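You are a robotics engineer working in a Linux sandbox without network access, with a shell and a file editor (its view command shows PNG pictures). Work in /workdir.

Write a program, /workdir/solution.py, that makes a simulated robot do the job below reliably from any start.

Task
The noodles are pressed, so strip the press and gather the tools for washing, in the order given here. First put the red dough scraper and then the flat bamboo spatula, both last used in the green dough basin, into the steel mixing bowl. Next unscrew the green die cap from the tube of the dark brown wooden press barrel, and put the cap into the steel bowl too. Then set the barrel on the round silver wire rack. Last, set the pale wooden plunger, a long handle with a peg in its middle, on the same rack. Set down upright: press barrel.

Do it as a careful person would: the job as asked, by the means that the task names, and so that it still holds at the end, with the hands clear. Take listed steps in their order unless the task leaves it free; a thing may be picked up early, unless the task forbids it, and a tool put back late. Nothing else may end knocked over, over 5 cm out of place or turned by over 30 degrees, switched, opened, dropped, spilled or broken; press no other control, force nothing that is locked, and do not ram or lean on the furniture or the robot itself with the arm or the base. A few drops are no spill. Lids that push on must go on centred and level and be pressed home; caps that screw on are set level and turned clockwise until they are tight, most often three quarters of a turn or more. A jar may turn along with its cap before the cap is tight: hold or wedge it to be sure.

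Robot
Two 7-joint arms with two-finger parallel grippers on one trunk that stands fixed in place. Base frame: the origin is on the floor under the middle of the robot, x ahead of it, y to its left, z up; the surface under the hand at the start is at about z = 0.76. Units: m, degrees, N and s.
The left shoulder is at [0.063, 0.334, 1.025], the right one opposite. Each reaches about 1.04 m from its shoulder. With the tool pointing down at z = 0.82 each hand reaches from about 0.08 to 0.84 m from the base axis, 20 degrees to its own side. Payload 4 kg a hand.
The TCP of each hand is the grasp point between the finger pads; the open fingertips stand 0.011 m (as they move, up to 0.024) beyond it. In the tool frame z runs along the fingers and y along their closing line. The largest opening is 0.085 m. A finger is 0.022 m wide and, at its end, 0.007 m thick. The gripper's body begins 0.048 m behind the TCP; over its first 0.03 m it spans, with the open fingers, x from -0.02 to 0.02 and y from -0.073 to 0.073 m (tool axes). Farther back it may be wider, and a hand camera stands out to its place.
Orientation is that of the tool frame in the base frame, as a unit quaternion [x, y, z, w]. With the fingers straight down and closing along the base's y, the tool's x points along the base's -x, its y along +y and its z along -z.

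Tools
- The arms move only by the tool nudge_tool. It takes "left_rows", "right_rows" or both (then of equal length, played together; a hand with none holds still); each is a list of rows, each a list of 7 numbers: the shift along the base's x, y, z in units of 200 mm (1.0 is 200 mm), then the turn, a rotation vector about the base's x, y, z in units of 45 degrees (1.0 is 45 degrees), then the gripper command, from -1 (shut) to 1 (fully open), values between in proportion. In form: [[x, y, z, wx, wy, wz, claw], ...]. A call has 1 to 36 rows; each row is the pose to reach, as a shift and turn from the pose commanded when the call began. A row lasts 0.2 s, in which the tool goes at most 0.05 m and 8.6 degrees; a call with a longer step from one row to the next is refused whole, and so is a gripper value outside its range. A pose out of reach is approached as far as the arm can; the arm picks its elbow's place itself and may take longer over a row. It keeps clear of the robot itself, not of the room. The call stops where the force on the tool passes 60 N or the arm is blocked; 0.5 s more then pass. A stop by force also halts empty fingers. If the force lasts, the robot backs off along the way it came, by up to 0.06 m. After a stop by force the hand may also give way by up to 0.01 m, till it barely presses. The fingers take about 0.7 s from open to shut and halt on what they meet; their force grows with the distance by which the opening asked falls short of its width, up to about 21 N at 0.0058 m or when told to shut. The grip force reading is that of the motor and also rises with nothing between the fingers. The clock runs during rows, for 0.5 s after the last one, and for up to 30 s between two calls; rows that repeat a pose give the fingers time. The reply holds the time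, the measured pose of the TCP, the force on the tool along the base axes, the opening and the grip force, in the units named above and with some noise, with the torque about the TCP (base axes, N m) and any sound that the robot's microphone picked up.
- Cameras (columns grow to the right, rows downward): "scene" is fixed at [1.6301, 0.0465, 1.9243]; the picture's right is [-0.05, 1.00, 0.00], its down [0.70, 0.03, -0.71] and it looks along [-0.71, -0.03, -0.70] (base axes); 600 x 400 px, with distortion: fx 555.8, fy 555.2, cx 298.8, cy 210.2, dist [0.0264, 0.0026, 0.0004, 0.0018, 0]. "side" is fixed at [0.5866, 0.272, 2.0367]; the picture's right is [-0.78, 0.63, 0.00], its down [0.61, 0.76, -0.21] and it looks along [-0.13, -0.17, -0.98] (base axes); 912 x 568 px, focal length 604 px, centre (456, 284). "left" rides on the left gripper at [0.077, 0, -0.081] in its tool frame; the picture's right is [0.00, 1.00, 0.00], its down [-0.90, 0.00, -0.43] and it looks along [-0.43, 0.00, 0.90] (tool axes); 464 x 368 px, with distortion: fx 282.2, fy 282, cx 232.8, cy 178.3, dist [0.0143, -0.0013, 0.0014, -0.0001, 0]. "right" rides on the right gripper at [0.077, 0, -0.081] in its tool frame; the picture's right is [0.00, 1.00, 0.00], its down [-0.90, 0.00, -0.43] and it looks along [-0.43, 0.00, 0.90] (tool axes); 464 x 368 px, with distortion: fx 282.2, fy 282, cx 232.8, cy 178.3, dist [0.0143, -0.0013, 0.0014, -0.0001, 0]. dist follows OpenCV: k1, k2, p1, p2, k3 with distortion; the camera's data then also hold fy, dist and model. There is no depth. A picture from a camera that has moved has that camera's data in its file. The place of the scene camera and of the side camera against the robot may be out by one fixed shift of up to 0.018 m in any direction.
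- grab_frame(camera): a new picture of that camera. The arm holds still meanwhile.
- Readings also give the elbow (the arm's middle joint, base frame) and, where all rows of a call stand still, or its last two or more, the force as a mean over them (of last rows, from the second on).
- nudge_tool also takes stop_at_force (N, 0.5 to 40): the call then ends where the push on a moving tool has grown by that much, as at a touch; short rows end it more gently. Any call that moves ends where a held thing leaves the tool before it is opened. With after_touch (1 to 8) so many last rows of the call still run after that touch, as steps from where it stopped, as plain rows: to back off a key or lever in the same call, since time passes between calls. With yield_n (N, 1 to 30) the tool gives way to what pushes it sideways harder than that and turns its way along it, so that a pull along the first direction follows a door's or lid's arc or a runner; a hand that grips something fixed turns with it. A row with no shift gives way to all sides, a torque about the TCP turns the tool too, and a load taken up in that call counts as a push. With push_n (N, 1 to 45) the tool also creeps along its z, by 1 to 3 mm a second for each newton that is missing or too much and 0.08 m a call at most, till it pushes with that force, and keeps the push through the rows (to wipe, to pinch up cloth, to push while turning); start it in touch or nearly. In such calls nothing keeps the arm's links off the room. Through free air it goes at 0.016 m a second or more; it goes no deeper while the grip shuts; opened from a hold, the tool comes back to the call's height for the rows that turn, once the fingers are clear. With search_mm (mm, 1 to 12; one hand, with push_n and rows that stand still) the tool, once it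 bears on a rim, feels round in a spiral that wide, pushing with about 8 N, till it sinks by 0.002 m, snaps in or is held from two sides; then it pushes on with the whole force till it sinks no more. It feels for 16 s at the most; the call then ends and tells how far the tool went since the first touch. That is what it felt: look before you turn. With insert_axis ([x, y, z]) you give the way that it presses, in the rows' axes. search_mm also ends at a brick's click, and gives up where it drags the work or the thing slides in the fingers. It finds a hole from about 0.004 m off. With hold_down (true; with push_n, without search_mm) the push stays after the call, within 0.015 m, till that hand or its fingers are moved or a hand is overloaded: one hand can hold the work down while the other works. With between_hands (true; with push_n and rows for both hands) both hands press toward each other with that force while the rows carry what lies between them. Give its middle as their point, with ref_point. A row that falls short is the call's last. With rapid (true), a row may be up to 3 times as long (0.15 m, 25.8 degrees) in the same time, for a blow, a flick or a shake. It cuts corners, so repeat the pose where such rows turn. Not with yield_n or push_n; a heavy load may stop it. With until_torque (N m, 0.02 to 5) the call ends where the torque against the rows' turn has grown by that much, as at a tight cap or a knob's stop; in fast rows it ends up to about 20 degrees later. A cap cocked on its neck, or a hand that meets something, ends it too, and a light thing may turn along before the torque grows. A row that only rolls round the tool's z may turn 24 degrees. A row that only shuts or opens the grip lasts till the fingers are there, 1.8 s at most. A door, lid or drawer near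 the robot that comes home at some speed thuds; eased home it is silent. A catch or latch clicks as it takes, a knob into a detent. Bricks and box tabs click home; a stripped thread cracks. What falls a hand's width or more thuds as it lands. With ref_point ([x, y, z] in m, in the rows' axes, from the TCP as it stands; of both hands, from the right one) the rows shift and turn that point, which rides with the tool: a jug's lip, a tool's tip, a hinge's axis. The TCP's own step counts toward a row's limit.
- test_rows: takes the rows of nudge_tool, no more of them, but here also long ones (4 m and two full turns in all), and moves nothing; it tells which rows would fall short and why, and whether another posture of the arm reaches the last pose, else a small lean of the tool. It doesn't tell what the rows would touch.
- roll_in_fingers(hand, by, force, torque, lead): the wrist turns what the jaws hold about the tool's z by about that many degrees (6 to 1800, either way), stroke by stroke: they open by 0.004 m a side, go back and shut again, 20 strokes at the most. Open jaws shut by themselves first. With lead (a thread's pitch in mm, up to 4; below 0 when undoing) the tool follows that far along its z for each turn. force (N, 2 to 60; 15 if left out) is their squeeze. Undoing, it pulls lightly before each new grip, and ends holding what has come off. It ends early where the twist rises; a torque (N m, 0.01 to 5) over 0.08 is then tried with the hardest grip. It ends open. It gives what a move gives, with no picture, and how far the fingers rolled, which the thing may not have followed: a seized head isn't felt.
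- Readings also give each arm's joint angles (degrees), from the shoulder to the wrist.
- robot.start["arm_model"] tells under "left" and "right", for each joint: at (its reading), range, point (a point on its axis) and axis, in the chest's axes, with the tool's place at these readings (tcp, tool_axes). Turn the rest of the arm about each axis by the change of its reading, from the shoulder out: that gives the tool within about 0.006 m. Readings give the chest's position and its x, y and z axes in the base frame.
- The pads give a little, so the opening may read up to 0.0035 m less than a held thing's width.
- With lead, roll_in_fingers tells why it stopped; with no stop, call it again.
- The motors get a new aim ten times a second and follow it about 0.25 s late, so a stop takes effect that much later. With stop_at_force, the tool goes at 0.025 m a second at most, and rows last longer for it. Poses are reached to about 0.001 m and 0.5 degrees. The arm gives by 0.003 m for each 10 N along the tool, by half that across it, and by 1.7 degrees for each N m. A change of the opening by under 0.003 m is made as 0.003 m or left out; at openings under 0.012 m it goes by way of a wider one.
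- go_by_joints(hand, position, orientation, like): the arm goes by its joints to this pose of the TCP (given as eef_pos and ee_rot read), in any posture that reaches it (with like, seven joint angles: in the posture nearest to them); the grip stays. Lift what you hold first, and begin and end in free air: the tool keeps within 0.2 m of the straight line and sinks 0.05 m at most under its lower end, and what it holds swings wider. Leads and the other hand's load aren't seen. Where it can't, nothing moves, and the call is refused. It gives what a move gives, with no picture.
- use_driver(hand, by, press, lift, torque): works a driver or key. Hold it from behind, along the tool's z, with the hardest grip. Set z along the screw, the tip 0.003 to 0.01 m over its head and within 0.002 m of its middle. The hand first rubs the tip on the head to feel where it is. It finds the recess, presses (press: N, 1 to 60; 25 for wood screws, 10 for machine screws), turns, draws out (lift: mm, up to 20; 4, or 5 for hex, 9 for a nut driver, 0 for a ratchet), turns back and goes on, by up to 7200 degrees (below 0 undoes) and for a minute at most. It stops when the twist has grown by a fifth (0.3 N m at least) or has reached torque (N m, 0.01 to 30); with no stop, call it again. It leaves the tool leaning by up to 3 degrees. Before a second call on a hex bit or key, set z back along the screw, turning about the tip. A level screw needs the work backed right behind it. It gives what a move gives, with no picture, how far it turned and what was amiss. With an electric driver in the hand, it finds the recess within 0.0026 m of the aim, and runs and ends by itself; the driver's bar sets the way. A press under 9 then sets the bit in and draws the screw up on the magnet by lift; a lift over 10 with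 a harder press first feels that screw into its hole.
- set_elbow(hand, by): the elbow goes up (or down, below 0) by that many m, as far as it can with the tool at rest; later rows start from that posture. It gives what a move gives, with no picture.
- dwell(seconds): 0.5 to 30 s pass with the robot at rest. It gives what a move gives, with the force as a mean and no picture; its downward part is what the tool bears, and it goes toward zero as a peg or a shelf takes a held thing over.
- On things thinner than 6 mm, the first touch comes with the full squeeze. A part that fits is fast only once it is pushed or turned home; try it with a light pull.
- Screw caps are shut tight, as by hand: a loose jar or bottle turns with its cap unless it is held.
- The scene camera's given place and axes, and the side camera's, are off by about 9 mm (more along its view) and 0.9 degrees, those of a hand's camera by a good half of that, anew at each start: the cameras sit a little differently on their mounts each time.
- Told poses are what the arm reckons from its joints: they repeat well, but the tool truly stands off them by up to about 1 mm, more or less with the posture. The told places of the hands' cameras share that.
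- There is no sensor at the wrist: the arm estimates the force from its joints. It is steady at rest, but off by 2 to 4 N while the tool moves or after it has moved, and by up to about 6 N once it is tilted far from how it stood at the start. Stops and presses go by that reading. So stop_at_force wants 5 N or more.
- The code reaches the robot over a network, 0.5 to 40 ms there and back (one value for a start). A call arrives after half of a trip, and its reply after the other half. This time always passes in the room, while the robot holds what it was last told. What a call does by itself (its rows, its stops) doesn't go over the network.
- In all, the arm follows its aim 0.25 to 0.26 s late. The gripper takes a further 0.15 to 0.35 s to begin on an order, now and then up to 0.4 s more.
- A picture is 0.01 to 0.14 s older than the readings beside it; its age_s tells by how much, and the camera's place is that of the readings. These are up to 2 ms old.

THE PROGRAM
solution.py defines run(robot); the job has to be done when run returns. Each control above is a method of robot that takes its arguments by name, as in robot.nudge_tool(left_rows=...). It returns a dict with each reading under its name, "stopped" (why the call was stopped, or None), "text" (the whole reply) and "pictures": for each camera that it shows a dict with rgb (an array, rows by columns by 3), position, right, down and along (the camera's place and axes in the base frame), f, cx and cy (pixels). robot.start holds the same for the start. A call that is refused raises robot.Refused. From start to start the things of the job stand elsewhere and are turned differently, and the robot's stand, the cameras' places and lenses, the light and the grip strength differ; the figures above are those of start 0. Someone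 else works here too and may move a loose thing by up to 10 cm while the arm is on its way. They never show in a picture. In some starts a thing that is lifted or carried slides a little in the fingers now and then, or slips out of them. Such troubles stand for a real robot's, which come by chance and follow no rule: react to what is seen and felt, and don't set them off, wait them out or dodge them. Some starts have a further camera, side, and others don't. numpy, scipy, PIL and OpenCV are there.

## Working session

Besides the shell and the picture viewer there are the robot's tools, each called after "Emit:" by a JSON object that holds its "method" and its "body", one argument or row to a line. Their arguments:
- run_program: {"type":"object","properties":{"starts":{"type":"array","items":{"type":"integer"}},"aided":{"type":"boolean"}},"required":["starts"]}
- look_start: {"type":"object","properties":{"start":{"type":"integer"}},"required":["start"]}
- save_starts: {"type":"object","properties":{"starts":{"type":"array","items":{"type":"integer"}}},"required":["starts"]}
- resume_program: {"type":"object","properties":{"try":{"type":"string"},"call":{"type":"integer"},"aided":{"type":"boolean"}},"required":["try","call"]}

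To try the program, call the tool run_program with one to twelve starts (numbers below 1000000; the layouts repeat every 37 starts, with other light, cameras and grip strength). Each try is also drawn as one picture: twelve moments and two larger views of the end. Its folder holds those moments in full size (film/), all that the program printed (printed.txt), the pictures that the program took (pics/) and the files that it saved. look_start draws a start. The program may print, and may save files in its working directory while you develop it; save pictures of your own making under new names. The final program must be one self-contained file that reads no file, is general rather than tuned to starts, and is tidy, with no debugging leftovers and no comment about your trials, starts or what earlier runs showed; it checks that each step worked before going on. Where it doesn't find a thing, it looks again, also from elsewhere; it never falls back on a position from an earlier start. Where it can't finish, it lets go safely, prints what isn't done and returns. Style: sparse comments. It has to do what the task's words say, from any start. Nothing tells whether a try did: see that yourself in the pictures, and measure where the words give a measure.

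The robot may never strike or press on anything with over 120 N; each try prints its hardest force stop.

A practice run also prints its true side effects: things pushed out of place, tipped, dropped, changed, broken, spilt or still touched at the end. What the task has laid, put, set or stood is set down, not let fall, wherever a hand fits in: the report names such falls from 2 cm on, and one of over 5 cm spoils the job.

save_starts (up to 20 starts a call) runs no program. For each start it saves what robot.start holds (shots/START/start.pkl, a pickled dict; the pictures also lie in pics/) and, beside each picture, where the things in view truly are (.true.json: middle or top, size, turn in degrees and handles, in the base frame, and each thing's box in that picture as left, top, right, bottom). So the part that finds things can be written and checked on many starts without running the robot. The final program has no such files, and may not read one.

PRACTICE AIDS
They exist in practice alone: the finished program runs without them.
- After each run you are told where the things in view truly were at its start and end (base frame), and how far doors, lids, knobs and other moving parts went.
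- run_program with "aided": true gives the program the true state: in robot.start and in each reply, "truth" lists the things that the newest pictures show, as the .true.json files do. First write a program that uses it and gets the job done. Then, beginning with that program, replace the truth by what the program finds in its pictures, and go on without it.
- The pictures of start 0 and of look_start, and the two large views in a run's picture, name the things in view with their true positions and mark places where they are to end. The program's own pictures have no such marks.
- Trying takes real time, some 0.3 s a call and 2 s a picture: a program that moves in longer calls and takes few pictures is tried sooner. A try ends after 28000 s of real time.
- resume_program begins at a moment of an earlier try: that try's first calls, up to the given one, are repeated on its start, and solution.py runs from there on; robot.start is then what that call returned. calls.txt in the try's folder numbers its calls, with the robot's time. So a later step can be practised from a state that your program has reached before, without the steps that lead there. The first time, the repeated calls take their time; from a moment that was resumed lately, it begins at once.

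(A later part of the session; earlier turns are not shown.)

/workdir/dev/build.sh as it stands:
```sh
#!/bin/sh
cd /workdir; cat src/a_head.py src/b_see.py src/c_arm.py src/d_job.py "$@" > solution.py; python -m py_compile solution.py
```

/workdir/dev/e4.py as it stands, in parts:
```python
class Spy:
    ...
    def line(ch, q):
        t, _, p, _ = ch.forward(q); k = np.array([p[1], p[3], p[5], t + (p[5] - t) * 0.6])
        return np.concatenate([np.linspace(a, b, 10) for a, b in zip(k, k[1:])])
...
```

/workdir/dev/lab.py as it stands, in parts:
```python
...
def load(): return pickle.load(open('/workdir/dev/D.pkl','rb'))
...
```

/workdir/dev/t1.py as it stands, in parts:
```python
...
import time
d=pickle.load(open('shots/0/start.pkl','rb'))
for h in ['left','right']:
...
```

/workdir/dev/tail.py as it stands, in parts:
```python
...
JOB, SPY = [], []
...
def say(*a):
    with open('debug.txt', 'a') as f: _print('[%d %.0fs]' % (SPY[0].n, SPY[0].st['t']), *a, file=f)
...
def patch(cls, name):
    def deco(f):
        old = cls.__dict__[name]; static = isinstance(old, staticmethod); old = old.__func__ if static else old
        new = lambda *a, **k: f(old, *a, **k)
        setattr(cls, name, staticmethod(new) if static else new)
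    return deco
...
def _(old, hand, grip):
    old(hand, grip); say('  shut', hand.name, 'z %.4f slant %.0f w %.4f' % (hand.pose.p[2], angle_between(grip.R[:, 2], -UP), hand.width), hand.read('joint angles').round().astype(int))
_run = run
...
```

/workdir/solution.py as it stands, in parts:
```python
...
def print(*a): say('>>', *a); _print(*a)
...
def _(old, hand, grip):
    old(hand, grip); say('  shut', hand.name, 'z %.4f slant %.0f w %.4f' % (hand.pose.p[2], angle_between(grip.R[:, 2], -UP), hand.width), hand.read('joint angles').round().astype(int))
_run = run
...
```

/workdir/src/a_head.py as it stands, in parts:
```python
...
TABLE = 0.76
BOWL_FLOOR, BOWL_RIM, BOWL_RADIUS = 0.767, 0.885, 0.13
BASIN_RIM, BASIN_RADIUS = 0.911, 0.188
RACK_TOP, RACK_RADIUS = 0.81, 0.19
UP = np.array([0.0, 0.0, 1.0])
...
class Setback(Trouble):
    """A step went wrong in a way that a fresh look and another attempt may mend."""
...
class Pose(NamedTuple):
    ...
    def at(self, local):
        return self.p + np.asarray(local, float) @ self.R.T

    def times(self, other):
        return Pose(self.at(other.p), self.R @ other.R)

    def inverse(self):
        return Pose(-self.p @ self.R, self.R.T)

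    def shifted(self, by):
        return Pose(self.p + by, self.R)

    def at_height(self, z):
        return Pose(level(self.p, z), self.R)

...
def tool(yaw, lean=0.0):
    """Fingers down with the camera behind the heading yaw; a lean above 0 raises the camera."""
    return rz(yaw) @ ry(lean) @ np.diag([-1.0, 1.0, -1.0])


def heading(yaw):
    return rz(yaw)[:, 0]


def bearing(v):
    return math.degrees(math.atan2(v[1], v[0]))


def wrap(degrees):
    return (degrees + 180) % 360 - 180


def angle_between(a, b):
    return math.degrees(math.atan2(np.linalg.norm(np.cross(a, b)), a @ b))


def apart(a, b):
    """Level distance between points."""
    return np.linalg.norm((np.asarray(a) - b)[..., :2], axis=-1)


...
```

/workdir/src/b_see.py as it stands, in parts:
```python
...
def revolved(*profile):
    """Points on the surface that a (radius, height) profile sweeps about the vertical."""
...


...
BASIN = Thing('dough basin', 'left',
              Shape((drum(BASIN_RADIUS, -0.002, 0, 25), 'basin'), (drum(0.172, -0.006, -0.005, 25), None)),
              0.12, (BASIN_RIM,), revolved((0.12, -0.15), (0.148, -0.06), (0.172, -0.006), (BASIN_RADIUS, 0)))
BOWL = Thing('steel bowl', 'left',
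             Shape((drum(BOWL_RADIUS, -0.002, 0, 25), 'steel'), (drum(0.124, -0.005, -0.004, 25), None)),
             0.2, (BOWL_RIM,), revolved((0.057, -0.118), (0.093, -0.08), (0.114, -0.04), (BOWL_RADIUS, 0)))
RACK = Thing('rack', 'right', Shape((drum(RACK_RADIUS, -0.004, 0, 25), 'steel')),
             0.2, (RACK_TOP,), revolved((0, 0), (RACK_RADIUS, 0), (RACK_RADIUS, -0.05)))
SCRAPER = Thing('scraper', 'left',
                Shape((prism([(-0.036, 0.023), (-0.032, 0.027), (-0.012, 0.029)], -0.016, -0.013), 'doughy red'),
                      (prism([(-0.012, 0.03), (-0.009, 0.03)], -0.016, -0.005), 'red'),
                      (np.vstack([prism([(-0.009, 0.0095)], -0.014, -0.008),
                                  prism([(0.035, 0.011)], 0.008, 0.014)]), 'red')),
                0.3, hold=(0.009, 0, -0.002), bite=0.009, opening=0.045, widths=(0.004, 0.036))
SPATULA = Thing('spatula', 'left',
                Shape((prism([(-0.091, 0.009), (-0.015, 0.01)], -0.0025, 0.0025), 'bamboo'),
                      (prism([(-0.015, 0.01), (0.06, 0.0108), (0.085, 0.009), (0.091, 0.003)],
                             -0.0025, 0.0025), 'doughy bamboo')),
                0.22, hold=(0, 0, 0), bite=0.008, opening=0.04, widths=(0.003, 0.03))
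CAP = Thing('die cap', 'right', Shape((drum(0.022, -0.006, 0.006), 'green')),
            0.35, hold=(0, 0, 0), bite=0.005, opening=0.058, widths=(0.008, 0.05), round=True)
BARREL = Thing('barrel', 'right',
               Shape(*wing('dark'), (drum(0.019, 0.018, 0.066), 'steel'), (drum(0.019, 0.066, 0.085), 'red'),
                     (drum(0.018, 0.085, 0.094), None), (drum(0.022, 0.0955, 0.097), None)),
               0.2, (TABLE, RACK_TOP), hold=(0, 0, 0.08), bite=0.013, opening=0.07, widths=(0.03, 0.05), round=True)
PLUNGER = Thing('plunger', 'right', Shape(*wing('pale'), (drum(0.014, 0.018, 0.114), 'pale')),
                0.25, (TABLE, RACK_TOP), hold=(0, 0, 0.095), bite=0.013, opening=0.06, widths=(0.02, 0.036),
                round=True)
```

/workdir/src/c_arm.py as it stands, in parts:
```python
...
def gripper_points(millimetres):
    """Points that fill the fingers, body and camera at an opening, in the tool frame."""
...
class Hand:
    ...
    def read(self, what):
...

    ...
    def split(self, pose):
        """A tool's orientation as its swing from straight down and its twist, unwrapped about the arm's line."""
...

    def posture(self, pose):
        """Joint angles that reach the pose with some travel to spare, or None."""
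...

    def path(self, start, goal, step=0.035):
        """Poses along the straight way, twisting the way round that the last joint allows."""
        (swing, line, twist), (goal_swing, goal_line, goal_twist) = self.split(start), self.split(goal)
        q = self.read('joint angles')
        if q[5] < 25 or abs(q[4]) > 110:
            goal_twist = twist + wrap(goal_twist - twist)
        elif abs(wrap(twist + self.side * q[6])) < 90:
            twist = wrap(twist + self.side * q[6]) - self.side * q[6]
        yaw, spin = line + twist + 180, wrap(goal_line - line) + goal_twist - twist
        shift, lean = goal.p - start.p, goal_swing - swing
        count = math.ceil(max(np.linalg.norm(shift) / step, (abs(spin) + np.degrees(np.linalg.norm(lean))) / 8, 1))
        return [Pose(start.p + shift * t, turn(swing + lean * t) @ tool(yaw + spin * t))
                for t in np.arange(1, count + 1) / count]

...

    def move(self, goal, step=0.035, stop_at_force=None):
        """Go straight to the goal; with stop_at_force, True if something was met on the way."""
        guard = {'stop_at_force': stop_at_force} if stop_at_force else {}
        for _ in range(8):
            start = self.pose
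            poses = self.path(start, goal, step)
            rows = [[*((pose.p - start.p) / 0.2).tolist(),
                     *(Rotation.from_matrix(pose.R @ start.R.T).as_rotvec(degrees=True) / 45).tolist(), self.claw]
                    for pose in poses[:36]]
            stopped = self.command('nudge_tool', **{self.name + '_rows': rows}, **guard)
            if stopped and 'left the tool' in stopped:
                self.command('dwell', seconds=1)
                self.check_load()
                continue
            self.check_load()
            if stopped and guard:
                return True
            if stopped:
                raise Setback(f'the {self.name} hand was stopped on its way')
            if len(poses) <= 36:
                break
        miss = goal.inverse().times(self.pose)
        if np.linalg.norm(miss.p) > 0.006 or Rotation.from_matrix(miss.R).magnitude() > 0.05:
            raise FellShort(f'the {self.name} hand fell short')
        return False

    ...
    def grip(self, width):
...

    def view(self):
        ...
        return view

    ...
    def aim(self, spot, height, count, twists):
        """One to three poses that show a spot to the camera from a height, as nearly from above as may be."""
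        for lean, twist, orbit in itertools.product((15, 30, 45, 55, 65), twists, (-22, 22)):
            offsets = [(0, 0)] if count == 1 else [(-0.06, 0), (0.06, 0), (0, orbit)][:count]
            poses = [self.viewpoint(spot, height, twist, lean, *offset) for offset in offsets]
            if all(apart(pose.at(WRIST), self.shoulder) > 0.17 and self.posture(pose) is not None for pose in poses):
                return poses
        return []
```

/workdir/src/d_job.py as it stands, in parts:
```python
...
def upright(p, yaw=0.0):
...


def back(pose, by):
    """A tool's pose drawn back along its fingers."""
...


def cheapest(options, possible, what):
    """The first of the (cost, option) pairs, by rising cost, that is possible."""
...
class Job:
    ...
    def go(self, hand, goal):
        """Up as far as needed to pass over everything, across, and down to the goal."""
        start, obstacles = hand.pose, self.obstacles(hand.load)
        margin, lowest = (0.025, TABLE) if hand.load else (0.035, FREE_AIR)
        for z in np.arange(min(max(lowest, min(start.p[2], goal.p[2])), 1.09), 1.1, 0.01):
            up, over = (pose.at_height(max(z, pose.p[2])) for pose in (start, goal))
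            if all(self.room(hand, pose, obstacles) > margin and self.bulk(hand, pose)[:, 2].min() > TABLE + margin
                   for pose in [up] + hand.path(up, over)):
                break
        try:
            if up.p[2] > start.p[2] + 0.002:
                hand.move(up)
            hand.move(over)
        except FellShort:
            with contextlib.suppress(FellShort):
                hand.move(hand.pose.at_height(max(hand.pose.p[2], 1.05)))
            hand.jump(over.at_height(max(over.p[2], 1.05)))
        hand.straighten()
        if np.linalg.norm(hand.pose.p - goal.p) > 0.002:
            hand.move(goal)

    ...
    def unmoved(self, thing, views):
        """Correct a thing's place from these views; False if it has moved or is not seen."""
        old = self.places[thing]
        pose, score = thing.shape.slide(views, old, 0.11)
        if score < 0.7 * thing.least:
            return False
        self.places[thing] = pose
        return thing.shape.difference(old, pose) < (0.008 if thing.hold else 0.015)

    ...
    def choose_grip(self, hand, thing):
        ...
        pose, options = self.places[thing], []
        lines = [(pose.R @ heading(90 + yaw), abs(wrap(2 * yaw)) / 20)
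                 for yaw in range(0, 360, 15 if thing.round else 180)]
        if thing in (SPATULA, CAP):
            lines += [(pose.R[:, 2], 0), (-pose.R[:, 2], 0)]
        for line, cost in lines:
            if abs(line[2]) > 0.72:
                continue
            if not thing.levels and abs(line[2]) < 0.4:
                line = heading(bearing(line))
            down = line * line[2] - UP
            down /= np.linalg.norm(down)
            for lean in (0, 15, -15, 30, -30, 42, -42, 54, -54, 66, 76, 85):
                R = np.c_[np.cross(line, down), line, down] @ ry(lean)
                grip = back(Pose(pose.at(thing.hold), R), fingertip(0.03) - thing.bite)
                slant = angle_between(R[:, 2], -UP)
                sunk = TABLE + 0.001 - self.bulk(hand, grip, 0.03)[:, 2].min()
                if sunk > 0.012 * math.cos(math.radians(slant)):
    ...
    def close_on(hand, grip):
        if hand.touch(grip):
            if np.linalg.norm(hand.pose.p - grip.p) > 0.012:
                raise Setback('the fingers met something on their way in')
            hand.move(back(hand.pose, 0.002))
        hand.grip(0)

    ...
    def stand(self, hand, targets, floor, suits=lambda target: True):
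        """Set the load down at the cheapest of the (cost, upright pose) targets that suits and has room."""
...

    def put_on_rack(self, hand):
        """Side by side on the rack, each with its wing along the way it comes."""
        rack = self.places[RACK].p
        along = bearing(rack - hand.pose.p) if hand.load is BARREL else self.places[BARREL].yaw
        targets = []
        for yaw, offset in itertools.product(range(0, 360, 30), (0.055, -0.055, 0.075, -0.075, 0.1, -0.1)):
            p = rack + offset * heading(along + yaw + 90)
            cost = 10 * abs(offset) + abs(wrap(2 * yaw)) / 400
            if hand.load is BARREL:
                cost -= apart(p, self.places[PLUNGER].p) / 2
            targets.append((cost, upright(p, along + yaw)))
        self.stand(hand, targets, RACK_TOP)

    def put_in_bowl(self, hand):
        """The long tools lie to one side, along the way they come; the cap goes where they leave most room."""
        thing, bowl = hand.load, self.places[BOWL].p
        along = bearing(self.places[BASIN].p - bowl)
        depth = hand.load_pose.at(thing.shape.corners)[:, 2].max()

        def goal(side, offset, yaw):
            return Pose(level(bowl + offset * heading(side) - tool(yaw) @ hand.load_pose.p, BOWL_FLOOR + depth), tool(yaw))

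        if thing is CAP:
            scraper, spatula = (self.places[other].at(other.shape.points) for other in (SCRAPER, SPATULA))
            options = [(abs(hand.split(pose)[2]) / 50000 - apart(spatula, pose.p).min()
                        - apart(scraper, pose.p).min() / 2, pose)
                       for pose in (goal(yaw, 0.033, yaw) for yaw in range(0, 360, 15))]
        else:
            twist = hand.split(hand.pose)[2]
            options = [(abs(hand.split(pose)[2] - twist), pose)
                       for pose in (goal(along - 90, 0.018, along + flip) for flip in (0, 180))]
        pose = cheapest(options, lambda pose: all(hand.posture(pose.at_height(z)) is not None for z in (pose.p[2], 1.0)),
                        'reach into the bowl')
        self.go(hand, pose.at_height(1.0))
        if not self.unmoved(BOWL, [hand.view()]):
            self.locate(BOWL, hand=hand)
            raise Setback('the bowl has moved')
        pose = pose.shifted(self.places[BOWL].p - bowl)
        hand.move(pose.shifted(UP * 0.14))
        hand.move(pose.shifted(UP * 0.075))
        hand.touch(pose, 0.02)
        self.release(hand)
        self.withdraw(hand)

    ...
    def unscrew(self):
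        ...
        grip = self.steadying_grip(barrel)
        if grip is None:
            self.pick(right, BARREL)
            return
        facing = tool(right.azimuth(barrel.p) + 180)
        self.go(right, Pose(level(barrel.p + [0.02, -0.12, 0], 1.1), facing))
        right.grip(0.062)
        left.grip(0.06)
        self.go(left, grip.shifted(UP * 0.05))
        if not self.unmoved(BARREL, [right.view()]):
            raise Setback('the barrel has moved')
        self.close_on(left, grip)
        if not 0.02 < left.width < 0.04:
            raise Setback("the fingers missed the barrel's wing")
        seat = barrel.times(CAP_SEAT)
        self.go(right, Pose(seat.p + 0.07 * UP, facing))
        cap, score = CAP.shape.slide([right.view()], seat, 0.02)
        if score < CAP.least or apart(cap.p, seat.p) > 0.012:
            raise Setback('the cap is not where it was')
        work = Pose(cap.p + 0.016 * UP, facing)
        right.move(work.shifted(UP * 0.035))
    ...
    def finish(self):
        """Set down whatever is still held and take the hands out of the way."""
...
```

```bash
cd /workdir; grep -h "moved \(barrel\|plunger\|rack\|basin\)" runs/01[01]*/debug.txt | head; python - <<'EOF'
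s=open('src/a_head.py').read()
s=s.replace("""BOWL_FLOOR, BOWL_RIM, BOWL_RADIUS = 0.767, 0.885, 0.13
""","""BOWL_RIM, BOWL_RADIUS = 0.885, 0.13
BOWL_WALL = np.array([(0.057, 0.767), (0.093, 0.805), (0.114, 0.845), (BOWL_RADIUS, BOWL_RIM)])  # radius, z
""")
open('src/a_head.py','w').write(s)
s=open('src/b_see.py').read()
s=s.replace("revolved((0.057, -0.118), (0.093, -0.08), (0.114, -0.04), (BOWL_RADIUS, 0)))","revolved(*BOWL_WALL - [0, BOWL_RIM]))")
open('src/b_see.py','w').write(s)
s=open('src/c_arm.py').read()
s=s.replace("def move(self, goal, step=0.035, stop_at_force=None):","def move(self, goal, step=0.035, stop_at_force=None, tolerance=0.006):")
s=s.replace("np.linalg.norm(miss.p) > 0.006","np.linalg.norm(miss.p) > tolerance")
open('src/c_arm.py','w').write(s)
s=open('src/d_job.py').read()
s=s.replace("""                hand.move(up)
            hand.move(over)
""","""                hand.move(up, tolerance=0.015)
            hand.move(over, tolerance=0.015)
""")
s=s.replace("""            if not thing.levels and abs(line[2]) < 0.4:
""","""            if not thing.levels:
""")
s=s.replace("< (0.008 if thing.hold else 0.015)","< 0.016")
a=s.index("    def put_on_rack"); b=s.index("        self.go(hand, pose.at_height(1.0))")
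s=s[:a]+'''    def put_on_rack(self, hand):
        """Side by side, as near the middle as may be; the barrel leaves the plunger a place within reach."""
        rack, targets = self.places[RACK].p, []
        for i, j, yaw in itertools.product(range(-5, 6), range(-5, 6), range(0, 360, 20)):
            target = upright(rack + [0.02 * i, 0.02 * j, 0], yaw)
            offset = apart(target.p, rack)
            if offset > 0.105:
                continue
            if hand.load is BARREL:
                beside = target.at([(0, 0.11, 0), (0, -0.11, 0)])
                costs = np.maximum(offset, apart(beside, rack)) + np.maximum(apart(beside, hand.shoulder) - 0.62, 0)
                targets.append((10 * costs.min() - apart(target.p, self.places[PLUNGER].p) / 2, target))
            else:
                beside = self.places[BARREL]
                crowding = max(0.11 - apart(target.p, beside.p), 0)
                targets.append((10 * offset + 20 * crowding + abs(wrap(2 * (yaw - beside.yaw))) / 400, target))
        self.stand(hand, targets, RACK_TOP)

    def place_in_bowl(self, hand):
        """The tool's pose at which its load meets the bowl: long tools on the far side, the cap clear of them."""
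        thing, bowl = hand.load, self.places[BOWL].p
        along = bearing(self.places[BASIN].p - bowl)

        def overlap(points):
            radius = apart(points, bowl)
            return (np.interp(radius, *BOWL_WALL.T) - points[:, 2])[radius < BOWL_RADIUS + 0.02].max()

        if thing is CAP:
            places = [(bowl + 0.033 * heading(yaw), tool(yaw)) for yaw in range(0, 360, 15)]
        else:
            places = [(bowl + 0.018 * heading(along - 90), tool(along + flip, lean))
                      for flip in (0, 180) for lean in (0, 15, -15, 30, -30)]
        options, twist = [], hand.split(hand.pose)[2]
        for middle, R in places:
            pose = Pose(middle - R @ hand.load_pose.p, R)
            pose = pose.shifted(UP * overlap(pose.times(hand.load_pose).at(thing.shape.corners)))
            pose = pose.shifted(UP * max(overlap(pose.at(gripper_points(round(1000 * thing.opening)))), 0))
            cost = pose.at(hand.load_pose.p)[2] + (pose.R[2, 2] + 1) / 10 + abs(hand.split(pose)[2] - twist) / 50000
            if thing is CAP:
                for other, weight in ((SCRAPER, 0.5), (SPATULA, 1)):
                    cost -= weight * apart(self.places[other].at(other.shape.points), middle).min()
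            options.append((cost, pose))
        return cheapest(options, lambda pose: all(hand.reaches(pose.at_height(z)) for z in (pose.p[2], 1.0)),
                        'reach into the bowl')

    def put_in_bowl(self, hand):
        bowl, pose = self.places[BOWL].p, self.place_in_bowl(hand)
'''+s[b:]
s=s.replace("""        hand.move(pose.shifted(UP * 0.14))
        hand.move(pose.shifted(UP * 0.075))
""","""        hand.move(pose.at_height(0.95))
        hand.move(pose.at_height(max(pose.p[2] + 0.03, 0.86)))
""")
open('src/d_job.py','w').write(s)
s=open('src/c_arm.py').read()
s=s.replace('''    def path(self''','''    def reaches(self, pose):
        return self.posture(pose) is not None

    def path(self''')
s=s.replace("and self.posture(pose) is not None for pose in poses","and self.reaches(pose) for pose in poses")
open('src/c_arm.py','w').write(s)
EOF
dev/build.sh
cat > dev/t15.py <<'EOF'
exec(open('/workdir/solution.py').read())
import pickle,time,glob,json,sys
np.set_printoptions(precision=3,suppress=True,linewidth=200)
class Rb: pass
r=Rb(); r.start=pickle.load(open(f'shots/0/start.pkl','rb'))
J=Job(r); h=J.right
got=[]
J.set_down=lambda hand,goal,feel: got.append(goal.times(hand.load_pose))
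for rack in ((.653,-.539),(.689,-.412),(.443,-.588),(.424,-.481),(.75,-.55),(.34,-.4),(.55,-.69)):
    J.places={RACK:upright([*rack,.81]),PLUNGER:upright([.9,-.1,.76],30),BOWL:upright([.44,.1,.885])}
    t=time.time()
    for th,z in ((BARREL,.091),(PLUNGER,.106)):
        h.load=th; h.load_pose=Pose(np.array([0,0,z]),tool(180)).inverse().times(upright([0,0,0],40)); h.readings['right_gripper_width']=.03
        try: J.put_on_rack(h); J.places[th]=got[-1]; print(rack,th.name,(got[-1].p-J.places[RACK].p),round(got[-1].yaw),'%.1fs'%(time.time()-t))
        except Setback as e: print(rack,e,'%.1fs'%(time.time()-t))
h.load=None; h=J.left
for bowl in ((.34,.1),(.54,.15),(.34,0)):
  J.places={BOWL:upright([*bowl,.885]),BASIN:upright([bowl[0]+.01,bowl[1]+.343,.911])}
  for th,dz,dx in ((SCRAPER,.013,.009),(SPATULA,.02,0)):
    for lean in (0,30,-30):
        h.load=th; h.load_pose=Pose(np.array([dx,0,dz]),tool(0,lean)).inverse().times(upright([0,0,0],0))
        p=J.place_in_bowl(h); L=p.times(h.load_pose); print(bowl,th.name,lean,'tcp',p.p,'slant %.0f'%angle_between(p.R[:,2],-UP),'load z %.3f tilt %.0f'%(L.p[2],L.tilt))
EOF
python dev/t15.py
```

```text
(0.653, -0.539) barrel [-0.04 -0.04  0.  ] 160 0.2s
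(0.653, -0.539) plunger [0.04 0.04 0.  ] 160 0.3s
(0.689, -0.412) barrel [-0.02 -0.06  0.  ] 180 0.2s
(0.689, -0.412) plunger [0.02 0.04 0.  ] 180 0.3s
(0.443, -0.588) barrel [-0.04 -0.04  0.  ] 140 0.1s
(0.443, -0.588) plunger [0.04 0.04 0.  ] 140 0.3s
(0.424, -0.481) barrel [-0.04 -0.04  0.  ] 140 0.1s
(0.424, -0.481) plunger [0.04 0.04 0.  ] 140 0.3s
(0.75, -0.55) barrel [-0.08 -0.04  0.  ] 0 0.7s
(0.75, -0.55) plunger [-0.06  0.08  0.  ] 180 1.5s
(0.34, -0.4) barrel [-0.04 -0.04  0.  ] 140 0.1s
(0.34, -0.4) plunger [0.04 0.04 0.  ] 140 0.3s
(0.55, -0.69) barrel [-0.04 -0.04  0.  ] 140 0.1s
(0.55, -0.69) plunger [0.04 0.04 0.  ] 140 0.3s
(0.34, 0.1) scraper 0 tcp [0.358 0.108 0.796] slant 0 load z 0.783 tilt 0
(0.34, 0.1) scraper 30 tcp [0.358 0.105 0.807] slant 15 load z 0.792 tilt 15
(0.34, 0.1) scraper -30 tcp [0.358 0.114 0.789] slant 0 load z 0.782 tilt 30
(0.34, 0.1) spatula 0 tcp [0.358 0.099 0.831] slant 0 load z 0.811 tilt 0
(0.34, 0.1) spatula 30 tcp [0.358 0.099 0.831] slant 30 load z 0.811 tilt 0
(0.34, 0.1) spatula -30 tcp [0.358 0.105 0.847] slant 15 load z 0.828 tilt 15
(0.54, 0.15) scraper 0 tcp [0.558 0.158 0.796] slant 0 load z 0.783 tilt 0
(0.54, 0.15) scraper 30 tcp [0.558 0.155 0.807] slant 15 load z 0.792 tilt 15
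(0.54, 0.15) scraper -30 tcp [0.558 0.164 0.789] slant 0 load z 0.782 tilt 30
(0.54, 0.15) spatula 0 tcp [0.558 0.149 0.831] slant 0 load z 0.811 tilt 0
(0.54, 0.15) spatula 30 tcp [0.558 0.149 0.831] slant 30 load z 0.811 tilt 0
(0.54, 0.15) spatula -30 tcp [0.558 0.155 0.847] slant 15 load z 0.828 tilt 15
(0.34, 0) scraper 0 tcp [0.358 0.008 0.796] slant 0 load z 0.783 tilt 0
(0.34, 0) scraper 30 tcp [0.358 0.005 0.807] slant 15 load z 0.792 tilt 15
(0.34, 0) scraper -30 tcp [0.358 0.014 0.789] slant 0 load z 0.782 tilt 30
(0.34, 0) spatula 0 tcp [ 0.358 -0.001  0.831] slant 0 load z 0.811 tilt 0
(0.34, 0) spatula 30 tcp [ 0.358 -0.001  0.831] slant 30 load z 0.811 tilt 0
(0.34, 0) spatula -30 tcp [0.358 0.005 0.847] slant 15 load z 0.828 tilt 15
```

```bash
cd /workdir; grep -h -B1 "shut" runs/01[01]*/debug.txt | grep -A1 "touch" | grep -v '^--' | paste - - | awk '{print $5,$7,$9,$10,$11,"|",$17,$18,$20,$22,$24}' | sort | head -40; grep -c "moved" runs/011*/debug.txt | head -3; grep -h "NO TOUCH" runs/01[01]*/debug.txt
```

```text
0.8727 0.8694 [-1.1 -0.4 2.6] | left z slant w [-26
0.8728 0.8712 [ 1.9 -0.2 | shut left 0.8747 0 0.0212
0.8729 0.8691 [ 0.2 -0.3 | 120s] shut z slant w
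0.8730 0.8695 [0.5 0.7 4.2] | left z slant w [-27
0.8731 0.8681 [ 0.2 -0.9 | shut left 0.8756 0 0.0209
0.8731 0.8708 [-1.2 -1.9 3.1] | left z slant w [-32
0.8734 0.8704 [1. 0.4 2.4] | left z slant w [-25
0.8735 0.8693 [ 0.7 -0.2 | shut left 0.8756 0 0.0209
0.8738 0.8697 [0.6 1.2 2.3] | left z slant w [-47
0.8739 0.8656 [0.1 0.1 1.7] | left z slant w [-115
0.8741 0.8689 [-0.1 -0.9 3. | shut left 0.8756 15 0.0212
0.8742 0.8692 [-0.7 -2.1 -0.8] | left z slant w [-26
0.8744 0.8679 [0.1 1.5 0.2] | left z slant w [-30
0.8748 0.8679 [1.6 0.1 1.8] | left z slant w [-67
0.8749 0.8705 [0.2 0.2 1.6] | left z slant w [-32
0.8750 0.8687 [-0.2 3.3 3.3] | left z slant w [-30
0.8751 0.8699 [ 0.6 -1.5 | shut left 0.8768 0 0.0209
0.8799 0.8699 [ 2.6 -0.3 | shut left 0.8815 25 0.0000
0.8815 0.8729 [2.6 0.8 0.5] | left z slant w [-15
runs/011_start10/debug.txt:5
runs/011_start12/debug.txt:8
runs/011_start13/debug.txt:5
```

```bash
cd /workdir; python - <<'EOF'
s=open('src/d_job.py').read()
s=s.replace("""            if np.linalg.norm(hand.pose.p - grip.p) > 0.012:
                raise Setback('the fingers met something on their way in')
            hand.move(back(hand.pose, 0.002))
""","""            short = np.linalg.norm(hand.pose.p - grip.p)
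            if short > 0.012:
                raise Setback('the fingers met something on their way in')
            hand.move(back(hand.pose, np.clip(0.0065 - short, -0.001, 0.002)))  # they grow longer as they shut
""")
s=s.replace("""        self.go(left, grip.shifted(UP * 0.05))
        if not self.unmoved(BARREL, [right.view()]):
            raise Setback('the barrel has moved')
        self.close_on(left, grip)
""","""        self.go(left, grip.shifted(UP * 0.105))
        if not self.unmoved(BARREL, [right.view()]) or apart(self.places[BARREL].p, barrel.p) > 0.007:
            raise Setback('the barrel has moved')
        self.close_on(left, grip)
""")
open('src/d_job.py','w').write(s)
s=open('dev/tail.py').read()
s=s.replace("""hand.width), hand.read('joint angles').round().astype(int))""","""hand.width), hand.read('joint angles').round().astype(int), 'off', min(((np.array(t['centre']) - hand.pose.p) @ hand.pose.R * 1000 for t in SPY[0].T.values()), key=np.linalg.norm, default=np.zeros(3)).round())""")
open('dev/tail.py','w').write(s)
open('dev/drop.py','w').write('''

# ---- drop tests ----
DROPS = {'scraper': 1, 'spatula': 1, 'die cap': 1, 'barrel': 1, 'plunger': 1}
RNG = []
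@patch(Hand, 'command')
def _(old, self, control, **kw):
    if not RNG: RNG.append(np.random.default_rng(int(abs(sum(self.readings['left_eef_pos']) + self.robot.start['pictures']['left']['f']) * 1e5) + SALT))
    rows = kw.get(self.name + '_rows')
    if self.load and rows and DROPS.get(self.load.name) and math.hypot(*rows[-1][:2]) > 0.6:
        DROPS[self.load.name] -= 1
        k = RNG[0].integers(0, max(1, len(rows) - 2))
        rows = [r[:6] + [r[6] if i < k else self.load.opening / 0.0425 - 1] for i, r in enumerate(rows[:k + 4])]
        old(self, control, **{self.name + '_rows': rows})
        old(self, 'dwell', seconds=1)
        old(self, control, **{self.name + '_rows': [[0] * 6 + [-1]]})
        say('!! DROP', self.load.name, 'row', k, 'tcp', self.pose.p.round(3))
        return 'the held thing left the tool'
    return old(self, control, **kw)
@patch(Job, 'repeat')
def _(old, self, step):
    try: old(self, step)
    except Trouble as e:
        print('STEP FAILED', e); self.finish()
SALT = 0
''')
EOF
dev/build.sh dev/tail.py dev/drop.py
```

```text
(no output)
```

Emit:
{"method": "run_program", "body": {
  "starts": [21,10,12,3,7,17,20,27],
  "aided": true
}}

```text
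start 21: the program ran to its end; ended at 636 s after 445 calls; force stops 0; side effects: press barrel/cap was dropped, not set down; die cap was let fall 16 cm into its place; picture: runs/012_start21/film.png
truly, at the start (base frame, m): dough scraper middle [0.53, 0.488, 0.86], turned -142.0 degrees; steel mixing bowl middle [0.44, 0.1, 0.822], turned -90.0 degrees; bamboo spatula middle [0.357, 0.411, 0.855], turned 99.0 degrees; noodle press barrel middle [0.618, -0.163, 0.807], turned -156.0 degrees; die cap middle [0.618, -0.163, 0.851], turned -156.0 degrees; steaming rack top [0.653, -0.539, 0.81], turned 7.0 degrees; noodle press plunger middle [0.908, -0.046, 0.817], turned -36.0 degrees; dough basin middle [0.45, 0.443, 0.835], turned -90.0 degrees; cassava dough middle [0.447, 0.436, 0.809]; steaming rack middle [0.653, -0.539, 0.786], turned 7.0 degrees
truly, at the end (base frame, m): dough scraper middle [0.457, 0.1, 0.773], turned 88.0 degrees; steel mixing bowl middle [0.44, 0.1, 0.822], turned -90.0 degrees; bamboo spatula middle [0.446, 0.278, 0.762], turned -146.0 degrees; noodle press barrel middle [0.694, -0.501, 0.857], turned 140.0 degrees; die cap middle [0.532, 0.028, 0.766], turned -86.0 degrees; steaming rack top [0.653, -0.539, 0.81], turned 7.0 degrees; noodle press plunger middle [0.613, -0.579, 0.867], turned -40.0 degrees; dough basin middle [0.45, 0.443, 0.835], turned -90.0 degrees; cassava dough middle [0.447, 0.436, 0.809]; steaming rack middle [0.653, -0.539, 0.786], turned 7.0 degrees
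Trying again: the scraper slipped out
Trying again: the spatula slipped out
STEP FAILED the spatula is nowhere to be seen
Trying again: the die cap slipped out
STEP FAILED the die cap is nowhere to be seen
Trying again: the barrel slipped out
Trying again: the plunger slipped out
All done.
calls 445 end; cpu 58 s

start 10: the program ran to its end; ended at 607 s after 406 calls; force stops 0; side effects: press barrel/cap was dropped, not set down; die cap was let fall 17 cm into its place; picture: runs/012_start10/film.png
truly, at the start (base frame, m): dough scraper middle [0.58, 0.438, 0.86], turned -142.0 degrees; steel mixing bowl middle [0.49, 0.05, 0.822], turned -90.0 degrees; bamboo spatula middle [0.407, 0.361, 0.855], turned 99.0 degrees; noodle press barrel middle [0.638, -0.171, 0.807], turned -174.0 degrees; die cap middle [0.638, -0.171, 0.851], turned -174.0 degrees; steaming rack top [0.641, -0.519, 0.81], turned -178.0 degrees; noodle press plunger middle [0.928, -0.17, 0.817], turned 139.0 degrees
truly, at the end (base frame, m): dough scraper middle [0.504, 0.05, 0.773], turned 89.0 degrees; steel mixing bowl middle [0.49, 0.05, 0.822], turned -90.0 degrees; bamboo spatula middle [0.509, 0.049, 0.807], turned -93.0 degrees; noodle press barrel middle [0.643, -0.58, 0.857], turned 180.0 degrees; die cap middle [0.541, -0.072, 0.766], turned -104.0 degrees; steaming rack top [0.641, -0.519, 0.81], turned -178.0 degrees; noodle press plunger middle [0.642, -0.48, 0.867], turned -180.0 degrees; dough basin middle [0.5, 0.393, 0.835], turned -90.0 degrees; cassava dough middle [0.497, 0.387, 0.808]; steaming rack middle [0.641, -0.519, 0.786], turned -178.0 degrees
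Trying again: the scraper slipped out
Trying again: the spatula slipped out
Trying again: the spatula has moved
Trying again: the spatula has moved
Trying again: the spatula has moved
Trying again: the die cap slipped out
STEP FAILED the die cap is nowhere to be seen
Trying again: the barrel slipped out
Trying again: the barrel has moved
Trying again: the plunger slipped out
All done.
calls 406 end; cpu 57 s

start 12: the program ran to its end; ended at 638 s after 412 calls; force stops 0; side effects: press plunger was dropped, not set down; noodle press plunger was let fall 11 cm into its place; picture: runs/012_start12/film.png
truly, at the start (base frame, m): dough scraper middle [0.43, 0.488, 0.86], turned -142.0 degrees; steel mixing bowl middle [0.34, 0.1, 0.822], turned -90.0 degrees; bamboo spatula middle [0.257, 0.411, 0.855], turned 99.0 degrees; noodle press barrel middle [0.5, -0.187, 0.807], turned 8.0 degrees; die cap middle [0.5, -0.187, 0.851], turned 8.0 degrees; steaming rack top [0.555, -0.538, 0.81], turned 177.0 degrees; noodle press plunger middle [0.723, -0.133, 0.817], turned -93.0 degrees
truly, at the end (base frame, m): dough scraper middle [0.377, 0.121, 0.779], turned 47.0 degrees; steel mixing bowl middle [0.34, 0.1, 0.822], turned -90.0 degrees; bamboo spatula middle [0.326, 0.078, 0.803], turned -122.0 degrees; noodle press barrel middle [0.514, -0.577, 0.857], turned -40.0 degrees; die cap middle [0.308, 0.11, 0.77], turned 174.0 degrees; steaming rack top [0.555, -0.538, 0.81], turned 177.0 degrees; noodle press plunger middle [0.747, -0.285, 0.786], turned -50.0 degrees; dough basin middle [0.35, 0.443, 0.835], turned -90.0 degrees; cassava dough middle [0.346, 0.437, 0.808]; steaming rack middle [0.555, -0.538, 0.786], turned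 177.0 degrees
Trying again: the scraper slipped out
Trying again: the spatula slipped out
Trying again: the die cap slipped out
Trying again: the barrel slipped out
Trying again: the plunger slipped out
Trying again: the plunger has moved
Trying again: the plunger has moved
Trying again: the plunger has moved
Trying again: the plunger has moved
STEP FAILED the plunger is nowhere to be seen
All done.
calls 412 end; cpu 75 s

start 3: the program ran to its end; ended at 570 s after 372 calls; force stops 0; side effects: press barrel tipped; steam rack was pushed out of place; picture: runs/012_start3/film.png
truly, at the start (base frame, m): dough scraper middle [0.43, 0.488, 0.86], turned -142.0 degrees; steel mixing bowl middle [0.34, 0.1, 0.822], turned -90.0 degrees; bamboo spatula middle [0.257, 0.411, 0.855], turned 99.0 degrees; noodle press barrel middle [0.529, -0.157, 0.807], turned -19.0 degrees; die cap middle [0.529, -0.157, 0.851], turned -19.0 degrees; steaming rack top [0.503, -0.531, 0.81], turned 1.0 degrees; noodle press plunger middle [0.88, -0.178, 0.817], turned -121.0 degrees; top mesh mat of the pile middle [0.635, 0.279, 0.765], its own corners [[0.518, 0.416, 0.765], [0.525, 0.167, 0.764], [0.765, 0.168, 0.764], [0.802, 0.381, 0.765]], 100% lying open; dough basin middle [0.35, 0.443, 0.835], turned -90.0 degrees
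truly, at the end (base frame, m): dough scraper middle [0.337, 0.119, 0.773], turned 94.0 degrees; steel mixing bowl middle [0.341, 0.101, 0.822], turned -89.0 degrees; bamboo spatula middle [0.357, 0.098, 0.806], turned 88.0 degrees; noodle press barrel middle [0.5, -0.522, 0.788], turned -46.0 degrees; die cap middle [0.309, 0.119, 0.775], turned 32.0 degrees; steaming rack top [0.34, -0.751, 0.81], turned -25.0 degrees; noodle press plunger middle [0.339, -0.751, 0.867], turned 120.0 degrees; dough basin middle [0.35, 0.443, 0.835], turned -90.0 degrees; cassava dough middle [0.347, 0.436, 0.809]; steaming rack middle [0.34, -0.751, 0.786], turned -25.0 degrees
Trying again: the scraper slipped out
Trying again: the spatula slipped out
Trying again: there is no way to grip the spatula
Trying again: the die cap slipped out
Trying again: the barrel slipped out
Trying again: the barrel has moved
Trying again: there is no way to grip the barrel
Trying again: there is no way to grip the barrel
Trying again: there is no way to grip the barrel
Trying again: there is no way to grip the barrel
Trying again: there is no way to grip the barrel
Trying again: there is no way to grip the barrel
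Trying again: there is no way to grip the barrel
Trying again: there is no way to grip the barrel
Trying again: there is no way to grip the barrel
STEP FAILED it failed too often
Trying again: the plunger slipped out
Trying again: the plunger has moved
All done.
calls 372 end; cpu 55 s

start 7: the program ran to its end; ended at 595 s after 385 calls; force stops 0; side effects: press barrel tipped; press barrel was dropped, not set down; noodle press barrel was let fall 9 cm into its place; picture: runs/012_start7/film.png
truly, at the start (base frame, m): dough scraper middle [0.529, 0.488, 0.86], turned -142.0 degrees; steel mixing bowl middle [0.44, 0.1, 0.822], turned -90.0 degrees; bamboo spatula middle [0.357, 0.411, 0.855], turned 99.0 degrees; noodle press barrel middle [0.5, -0.18, 0.807], turned 0.0 degrees; die cap middle [0.5, -0.18, 0.851], turned 0.0 degrees; steaming rack top [0.491, -0.459, 0.81], turned 92.0 degrees; noodle press plunger middle [0.857, -0.305, 0.817], turned 177.0 degrees; steaming rack middle [0.491, -0.459, 0.786], turned 92.0 degrees; dough basin middle [0.45, 0.443, 0.835], turned -90.0 degrees
truly, at the end (base frame, m): dough scraper middle [0.438, 0.109, 0.779], turned 73.0 degrees; steel mixing bowl middle [0.44, 0.1, 0.822], turned -90.0 degrees; bamboo spatula middle [0.416, 0.1, 0.806], turned 172.0 degrees; noodle press barrel middle [0.522, -0.168, 0.788], turned -20.0 degrees; die cap middle [0.432, 0.067, 0.772], turned -125.0 degrees; steaming rack top [0.49, -0.458, 0.81], turned 92.0 degrees; noodle press plunger middle [0.492, -0.459, 0.867], turned 160.0 degrees; dough basin middle [0.45, 0.443, 0.835], turned -90.0 degrees; cassava dough middle [0.447, 0.436, 0.809]; steaming rack middle [0.49, -0.458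, 0.786], turned 92.0 degrees
Trying again: the scraper slipped out
Trying again: the spatula slipped out
Trying again: the die cap slipped out
Trying again: the barrel slipped out
Trying again: the barrel has moved
Trying again: the barrel has moved
Trying again: the barrel has moved
Trying again: the barrel has moved
Trying again: the barrel has moved
Trying again: the barrel has moved
Trying again: the barrel has moved
Trying again: the barrel has moved
Trying again: the barrel has moved
Trying again: the barrel has moved
Trying again: the barrel has moved
STEP FAILED it failed too often
Trying again: the plunger slipped out
All done.
calls 385 end; cpu 58 s

start 17: the program ran to its end; ended at 543 s after 383 calls; force stops 0; side effects: none; picture: runs/012_start17/film.png
truly, at the start (base frame, m): dough scraper middle [0.48, 0.538, 0.86], turned -142.0 degrees; steel mixing bowl middle [0.39, 0.15, 0.822], turned -90.0 degrees; bamboo spatula middle [0.307, 0.461, 0.855], turned 99.0 degrees; noodle press barrel middle [0.559, -0.112, 0.807], turned -133.0 degrees; die cap middle [0.559, -0.112, 0.851], turned -133.0 degrees; steaming rack top [0.508, -0.491, 0.81], turned -174.0 degrees; noodle press plunger middle [0.937, -0.174, 0.817], turned 18.0 degrees; dough basin middle [0.4, 0.493, 0.835], turned -90.0 degrees; cassava dough middle [0.397, 0.486, 0.809]
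truly, at the end (base frame, m): dough scraper middle [0.428, 0.368, 0.865], turned 168.0 degrees; steel mixing bowl middle [0.391, 0.151, 0.822], turned -90.0 degrees; bamboo spatula middle [0.416, 0.158, 0.802], turned -170.0 degrees; noodle press barrel middle [0.469, -0.534, 0.857], turned 140.0 degrees; die cap middle [0.397, 0.118, 0.77], turned -105.0 degrees; steaming rack top [0.508, -0.491, 0.81], turned -174.0 degrees; noodle press plunger middle [0.548, -0.454, 0.867], turned -40.0 degrees; dough basin middle [0.4, 0.493, 0.835], turned -90.0 degrees; cassava dough middle [0.397, 0.486, 0.809]; steaming rack middle [0.508, -0.491, 0.786], turned -174.0 degrees
Trying again: the scraper slipped out
Trying again: there is no way to grip the scraper
Trying again: there is no way to grip the scraper
Trying again: there is no way to grip the scraper
Trying again: there is no way to grip the scraper
Trying again: there is no way to grip the scraper
Trying again: there is no way to grip the scraper
Trying again: there is no way to grip the scraper
Trying again: there is no way to grip the scraper
Trying again: there is no way to grip the scraper
Trying again: there is no way to grip the scraper
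Trying again: there is no way to grip the scraper
STEP FAILED it failed too often
Trying again: the spatula slipped out
Trying again: the die cap slipped out
Trying again: the fingers missed the die cap
Trying again: the barrel slipped out
Trying again: the plunger slipped out
All done.
calls 383 end; cpu 51 s

start 20: the program ran to its end; ended at 425 s after 256 calls; force stops 0; side effects: press barrel/cap was dropped, not set down; noodle press barrel was let fall 3 cm into its place; die cap was let fall 20 cm into its place; picture: runs/012_start20/film.png
truly, at the start (base frame, m): dough scraper middle [0.479, 0.538, 0.86], turned -142.0 degrees; steel mixing bowl middle [0.39, 0.15, 0.822], turned -90.0 degrees; bamboo spatula middle [0.307, 0.461, 0.855], turned 99.0 degrees; noodle press barrel middle [0.503, -0.106, 0.807], turned 24.0 degrees; die cap middle [0.503, -0.106, 0.851], turned 24.0 degrees; steaming rack top [0.534, -0.446, 0.81], turned 90.0 degrees; noodle press plunger middle [0.87, -0.12, 0.817], turned -86.0 degrees; steaming rack middle [0.534, -0.446, 0.786], turned 90.0 degrees; dough basin middle [0.4, 0.493, 0.835], turned -90.0 degrees
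truly, at the end (base frame, m): dough scraper middle [0.399, 0.135, 0.766], turned -75.0 degrees; steel mixing bowl middle [0.39, 0.148, 0.822], turned -90.0 degrees; bamboo spatula middle [0.406, 0.151, 0.806], turned 88.0 degrees; noodle press barrel middle [0.501, -0.362, 0.857], turned -24.0 degrees; die cap middle [0.37, 0.118, 0.776], turned 149.0 degrees; steaming rack top [0.534, -0.446, 0.81], turned 90.0 degrees; noodle press plunger middle [0.535, -0.466, 0.867], turned -20.0 degrees; dough basin middle [0.4, 0.493, 0.835], turned -90.0 degrees; cassava dough middle [0.397, 0.486, 0.809]; steaming rack middle [0.534, -0.446, 0.786], turned 90.0 degrees
Trying again: the scraper slipped out
Trying again: the spatula slipped out
Trying again: there is no way to grip the spatula
Trying again: the die cap slipped out
Trying again: the barrel slipped out
Trying again: the plunger slipped out
All done.
calls 256 end; cpu 36 s

start 27: the program ran to its end; ended at 449 s after 291 calls; force stops 0; side effects: none; picture: runs/012_start27/film.png
truly, at the start (base frame, m): dough scraper middle [0.579, 0.438, 0.86], turned -142.0 degrees; steel mixing bowl middle [0.49, 0.05, 0.822], turned -90.0 degrees; bamboo spatula middle [0.407, 0.361, 0.855], turned 99.0 degrees; noodle press barrel middle [0.544, -0.218, 0.807], turned 1.0 degrees; die cap middle [0.544, -0.218, 0.851], turned 1.0 degrees; steaming rack top [0.573, -0.529, 0.81], turned -16.0 degrees; noodle press plunger middle [0.94, -0.168, 0.817], turned -3.0 degrees; dough basin middle [0.5, 0.393, 0.835], turned -90.0 degrees; cassava dough middle [0.497, 0.386, 0.809]
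truly, at the end (base frame, m): dough scraper middle [0.479, 0.057, 0.766], turned 175.0 degrees; steel mixing bowl middle [0.49, 0.05, 0.822], turned -90.0 degrees; bamboo spatula middle [0.506, 0.049, 0.806], turned 88.0 degrees; noodle press barrel middle [0.536, -0.483, 0.857], turned -29.0 degrees; die cap middle [0.462, 0.034, 0.774], turned -82.0 degrees; steaming rack top [0.573, -0.529, 0.81], turned -16.0 degrees; noodle press plunger middle [0.571, -0.591, 0.867], turned -20.0 degrees; dough basin middle [0.5, 0.393, 0.835], turned -90.0 degrees; cassava dough middle [0.497, 0.386, 0.808]; steaming rack middle [0.573, -0.529, 0.786], turned -16.0 degrees
Trying again: the scraper slipped out
Trying again: the spatula slipped out
Trying again: the die cap slipped out
Trying again: the barrel slipped out
Trying again: the plunger slipped out
All done.
calls 291 end; cpu 39 s
```

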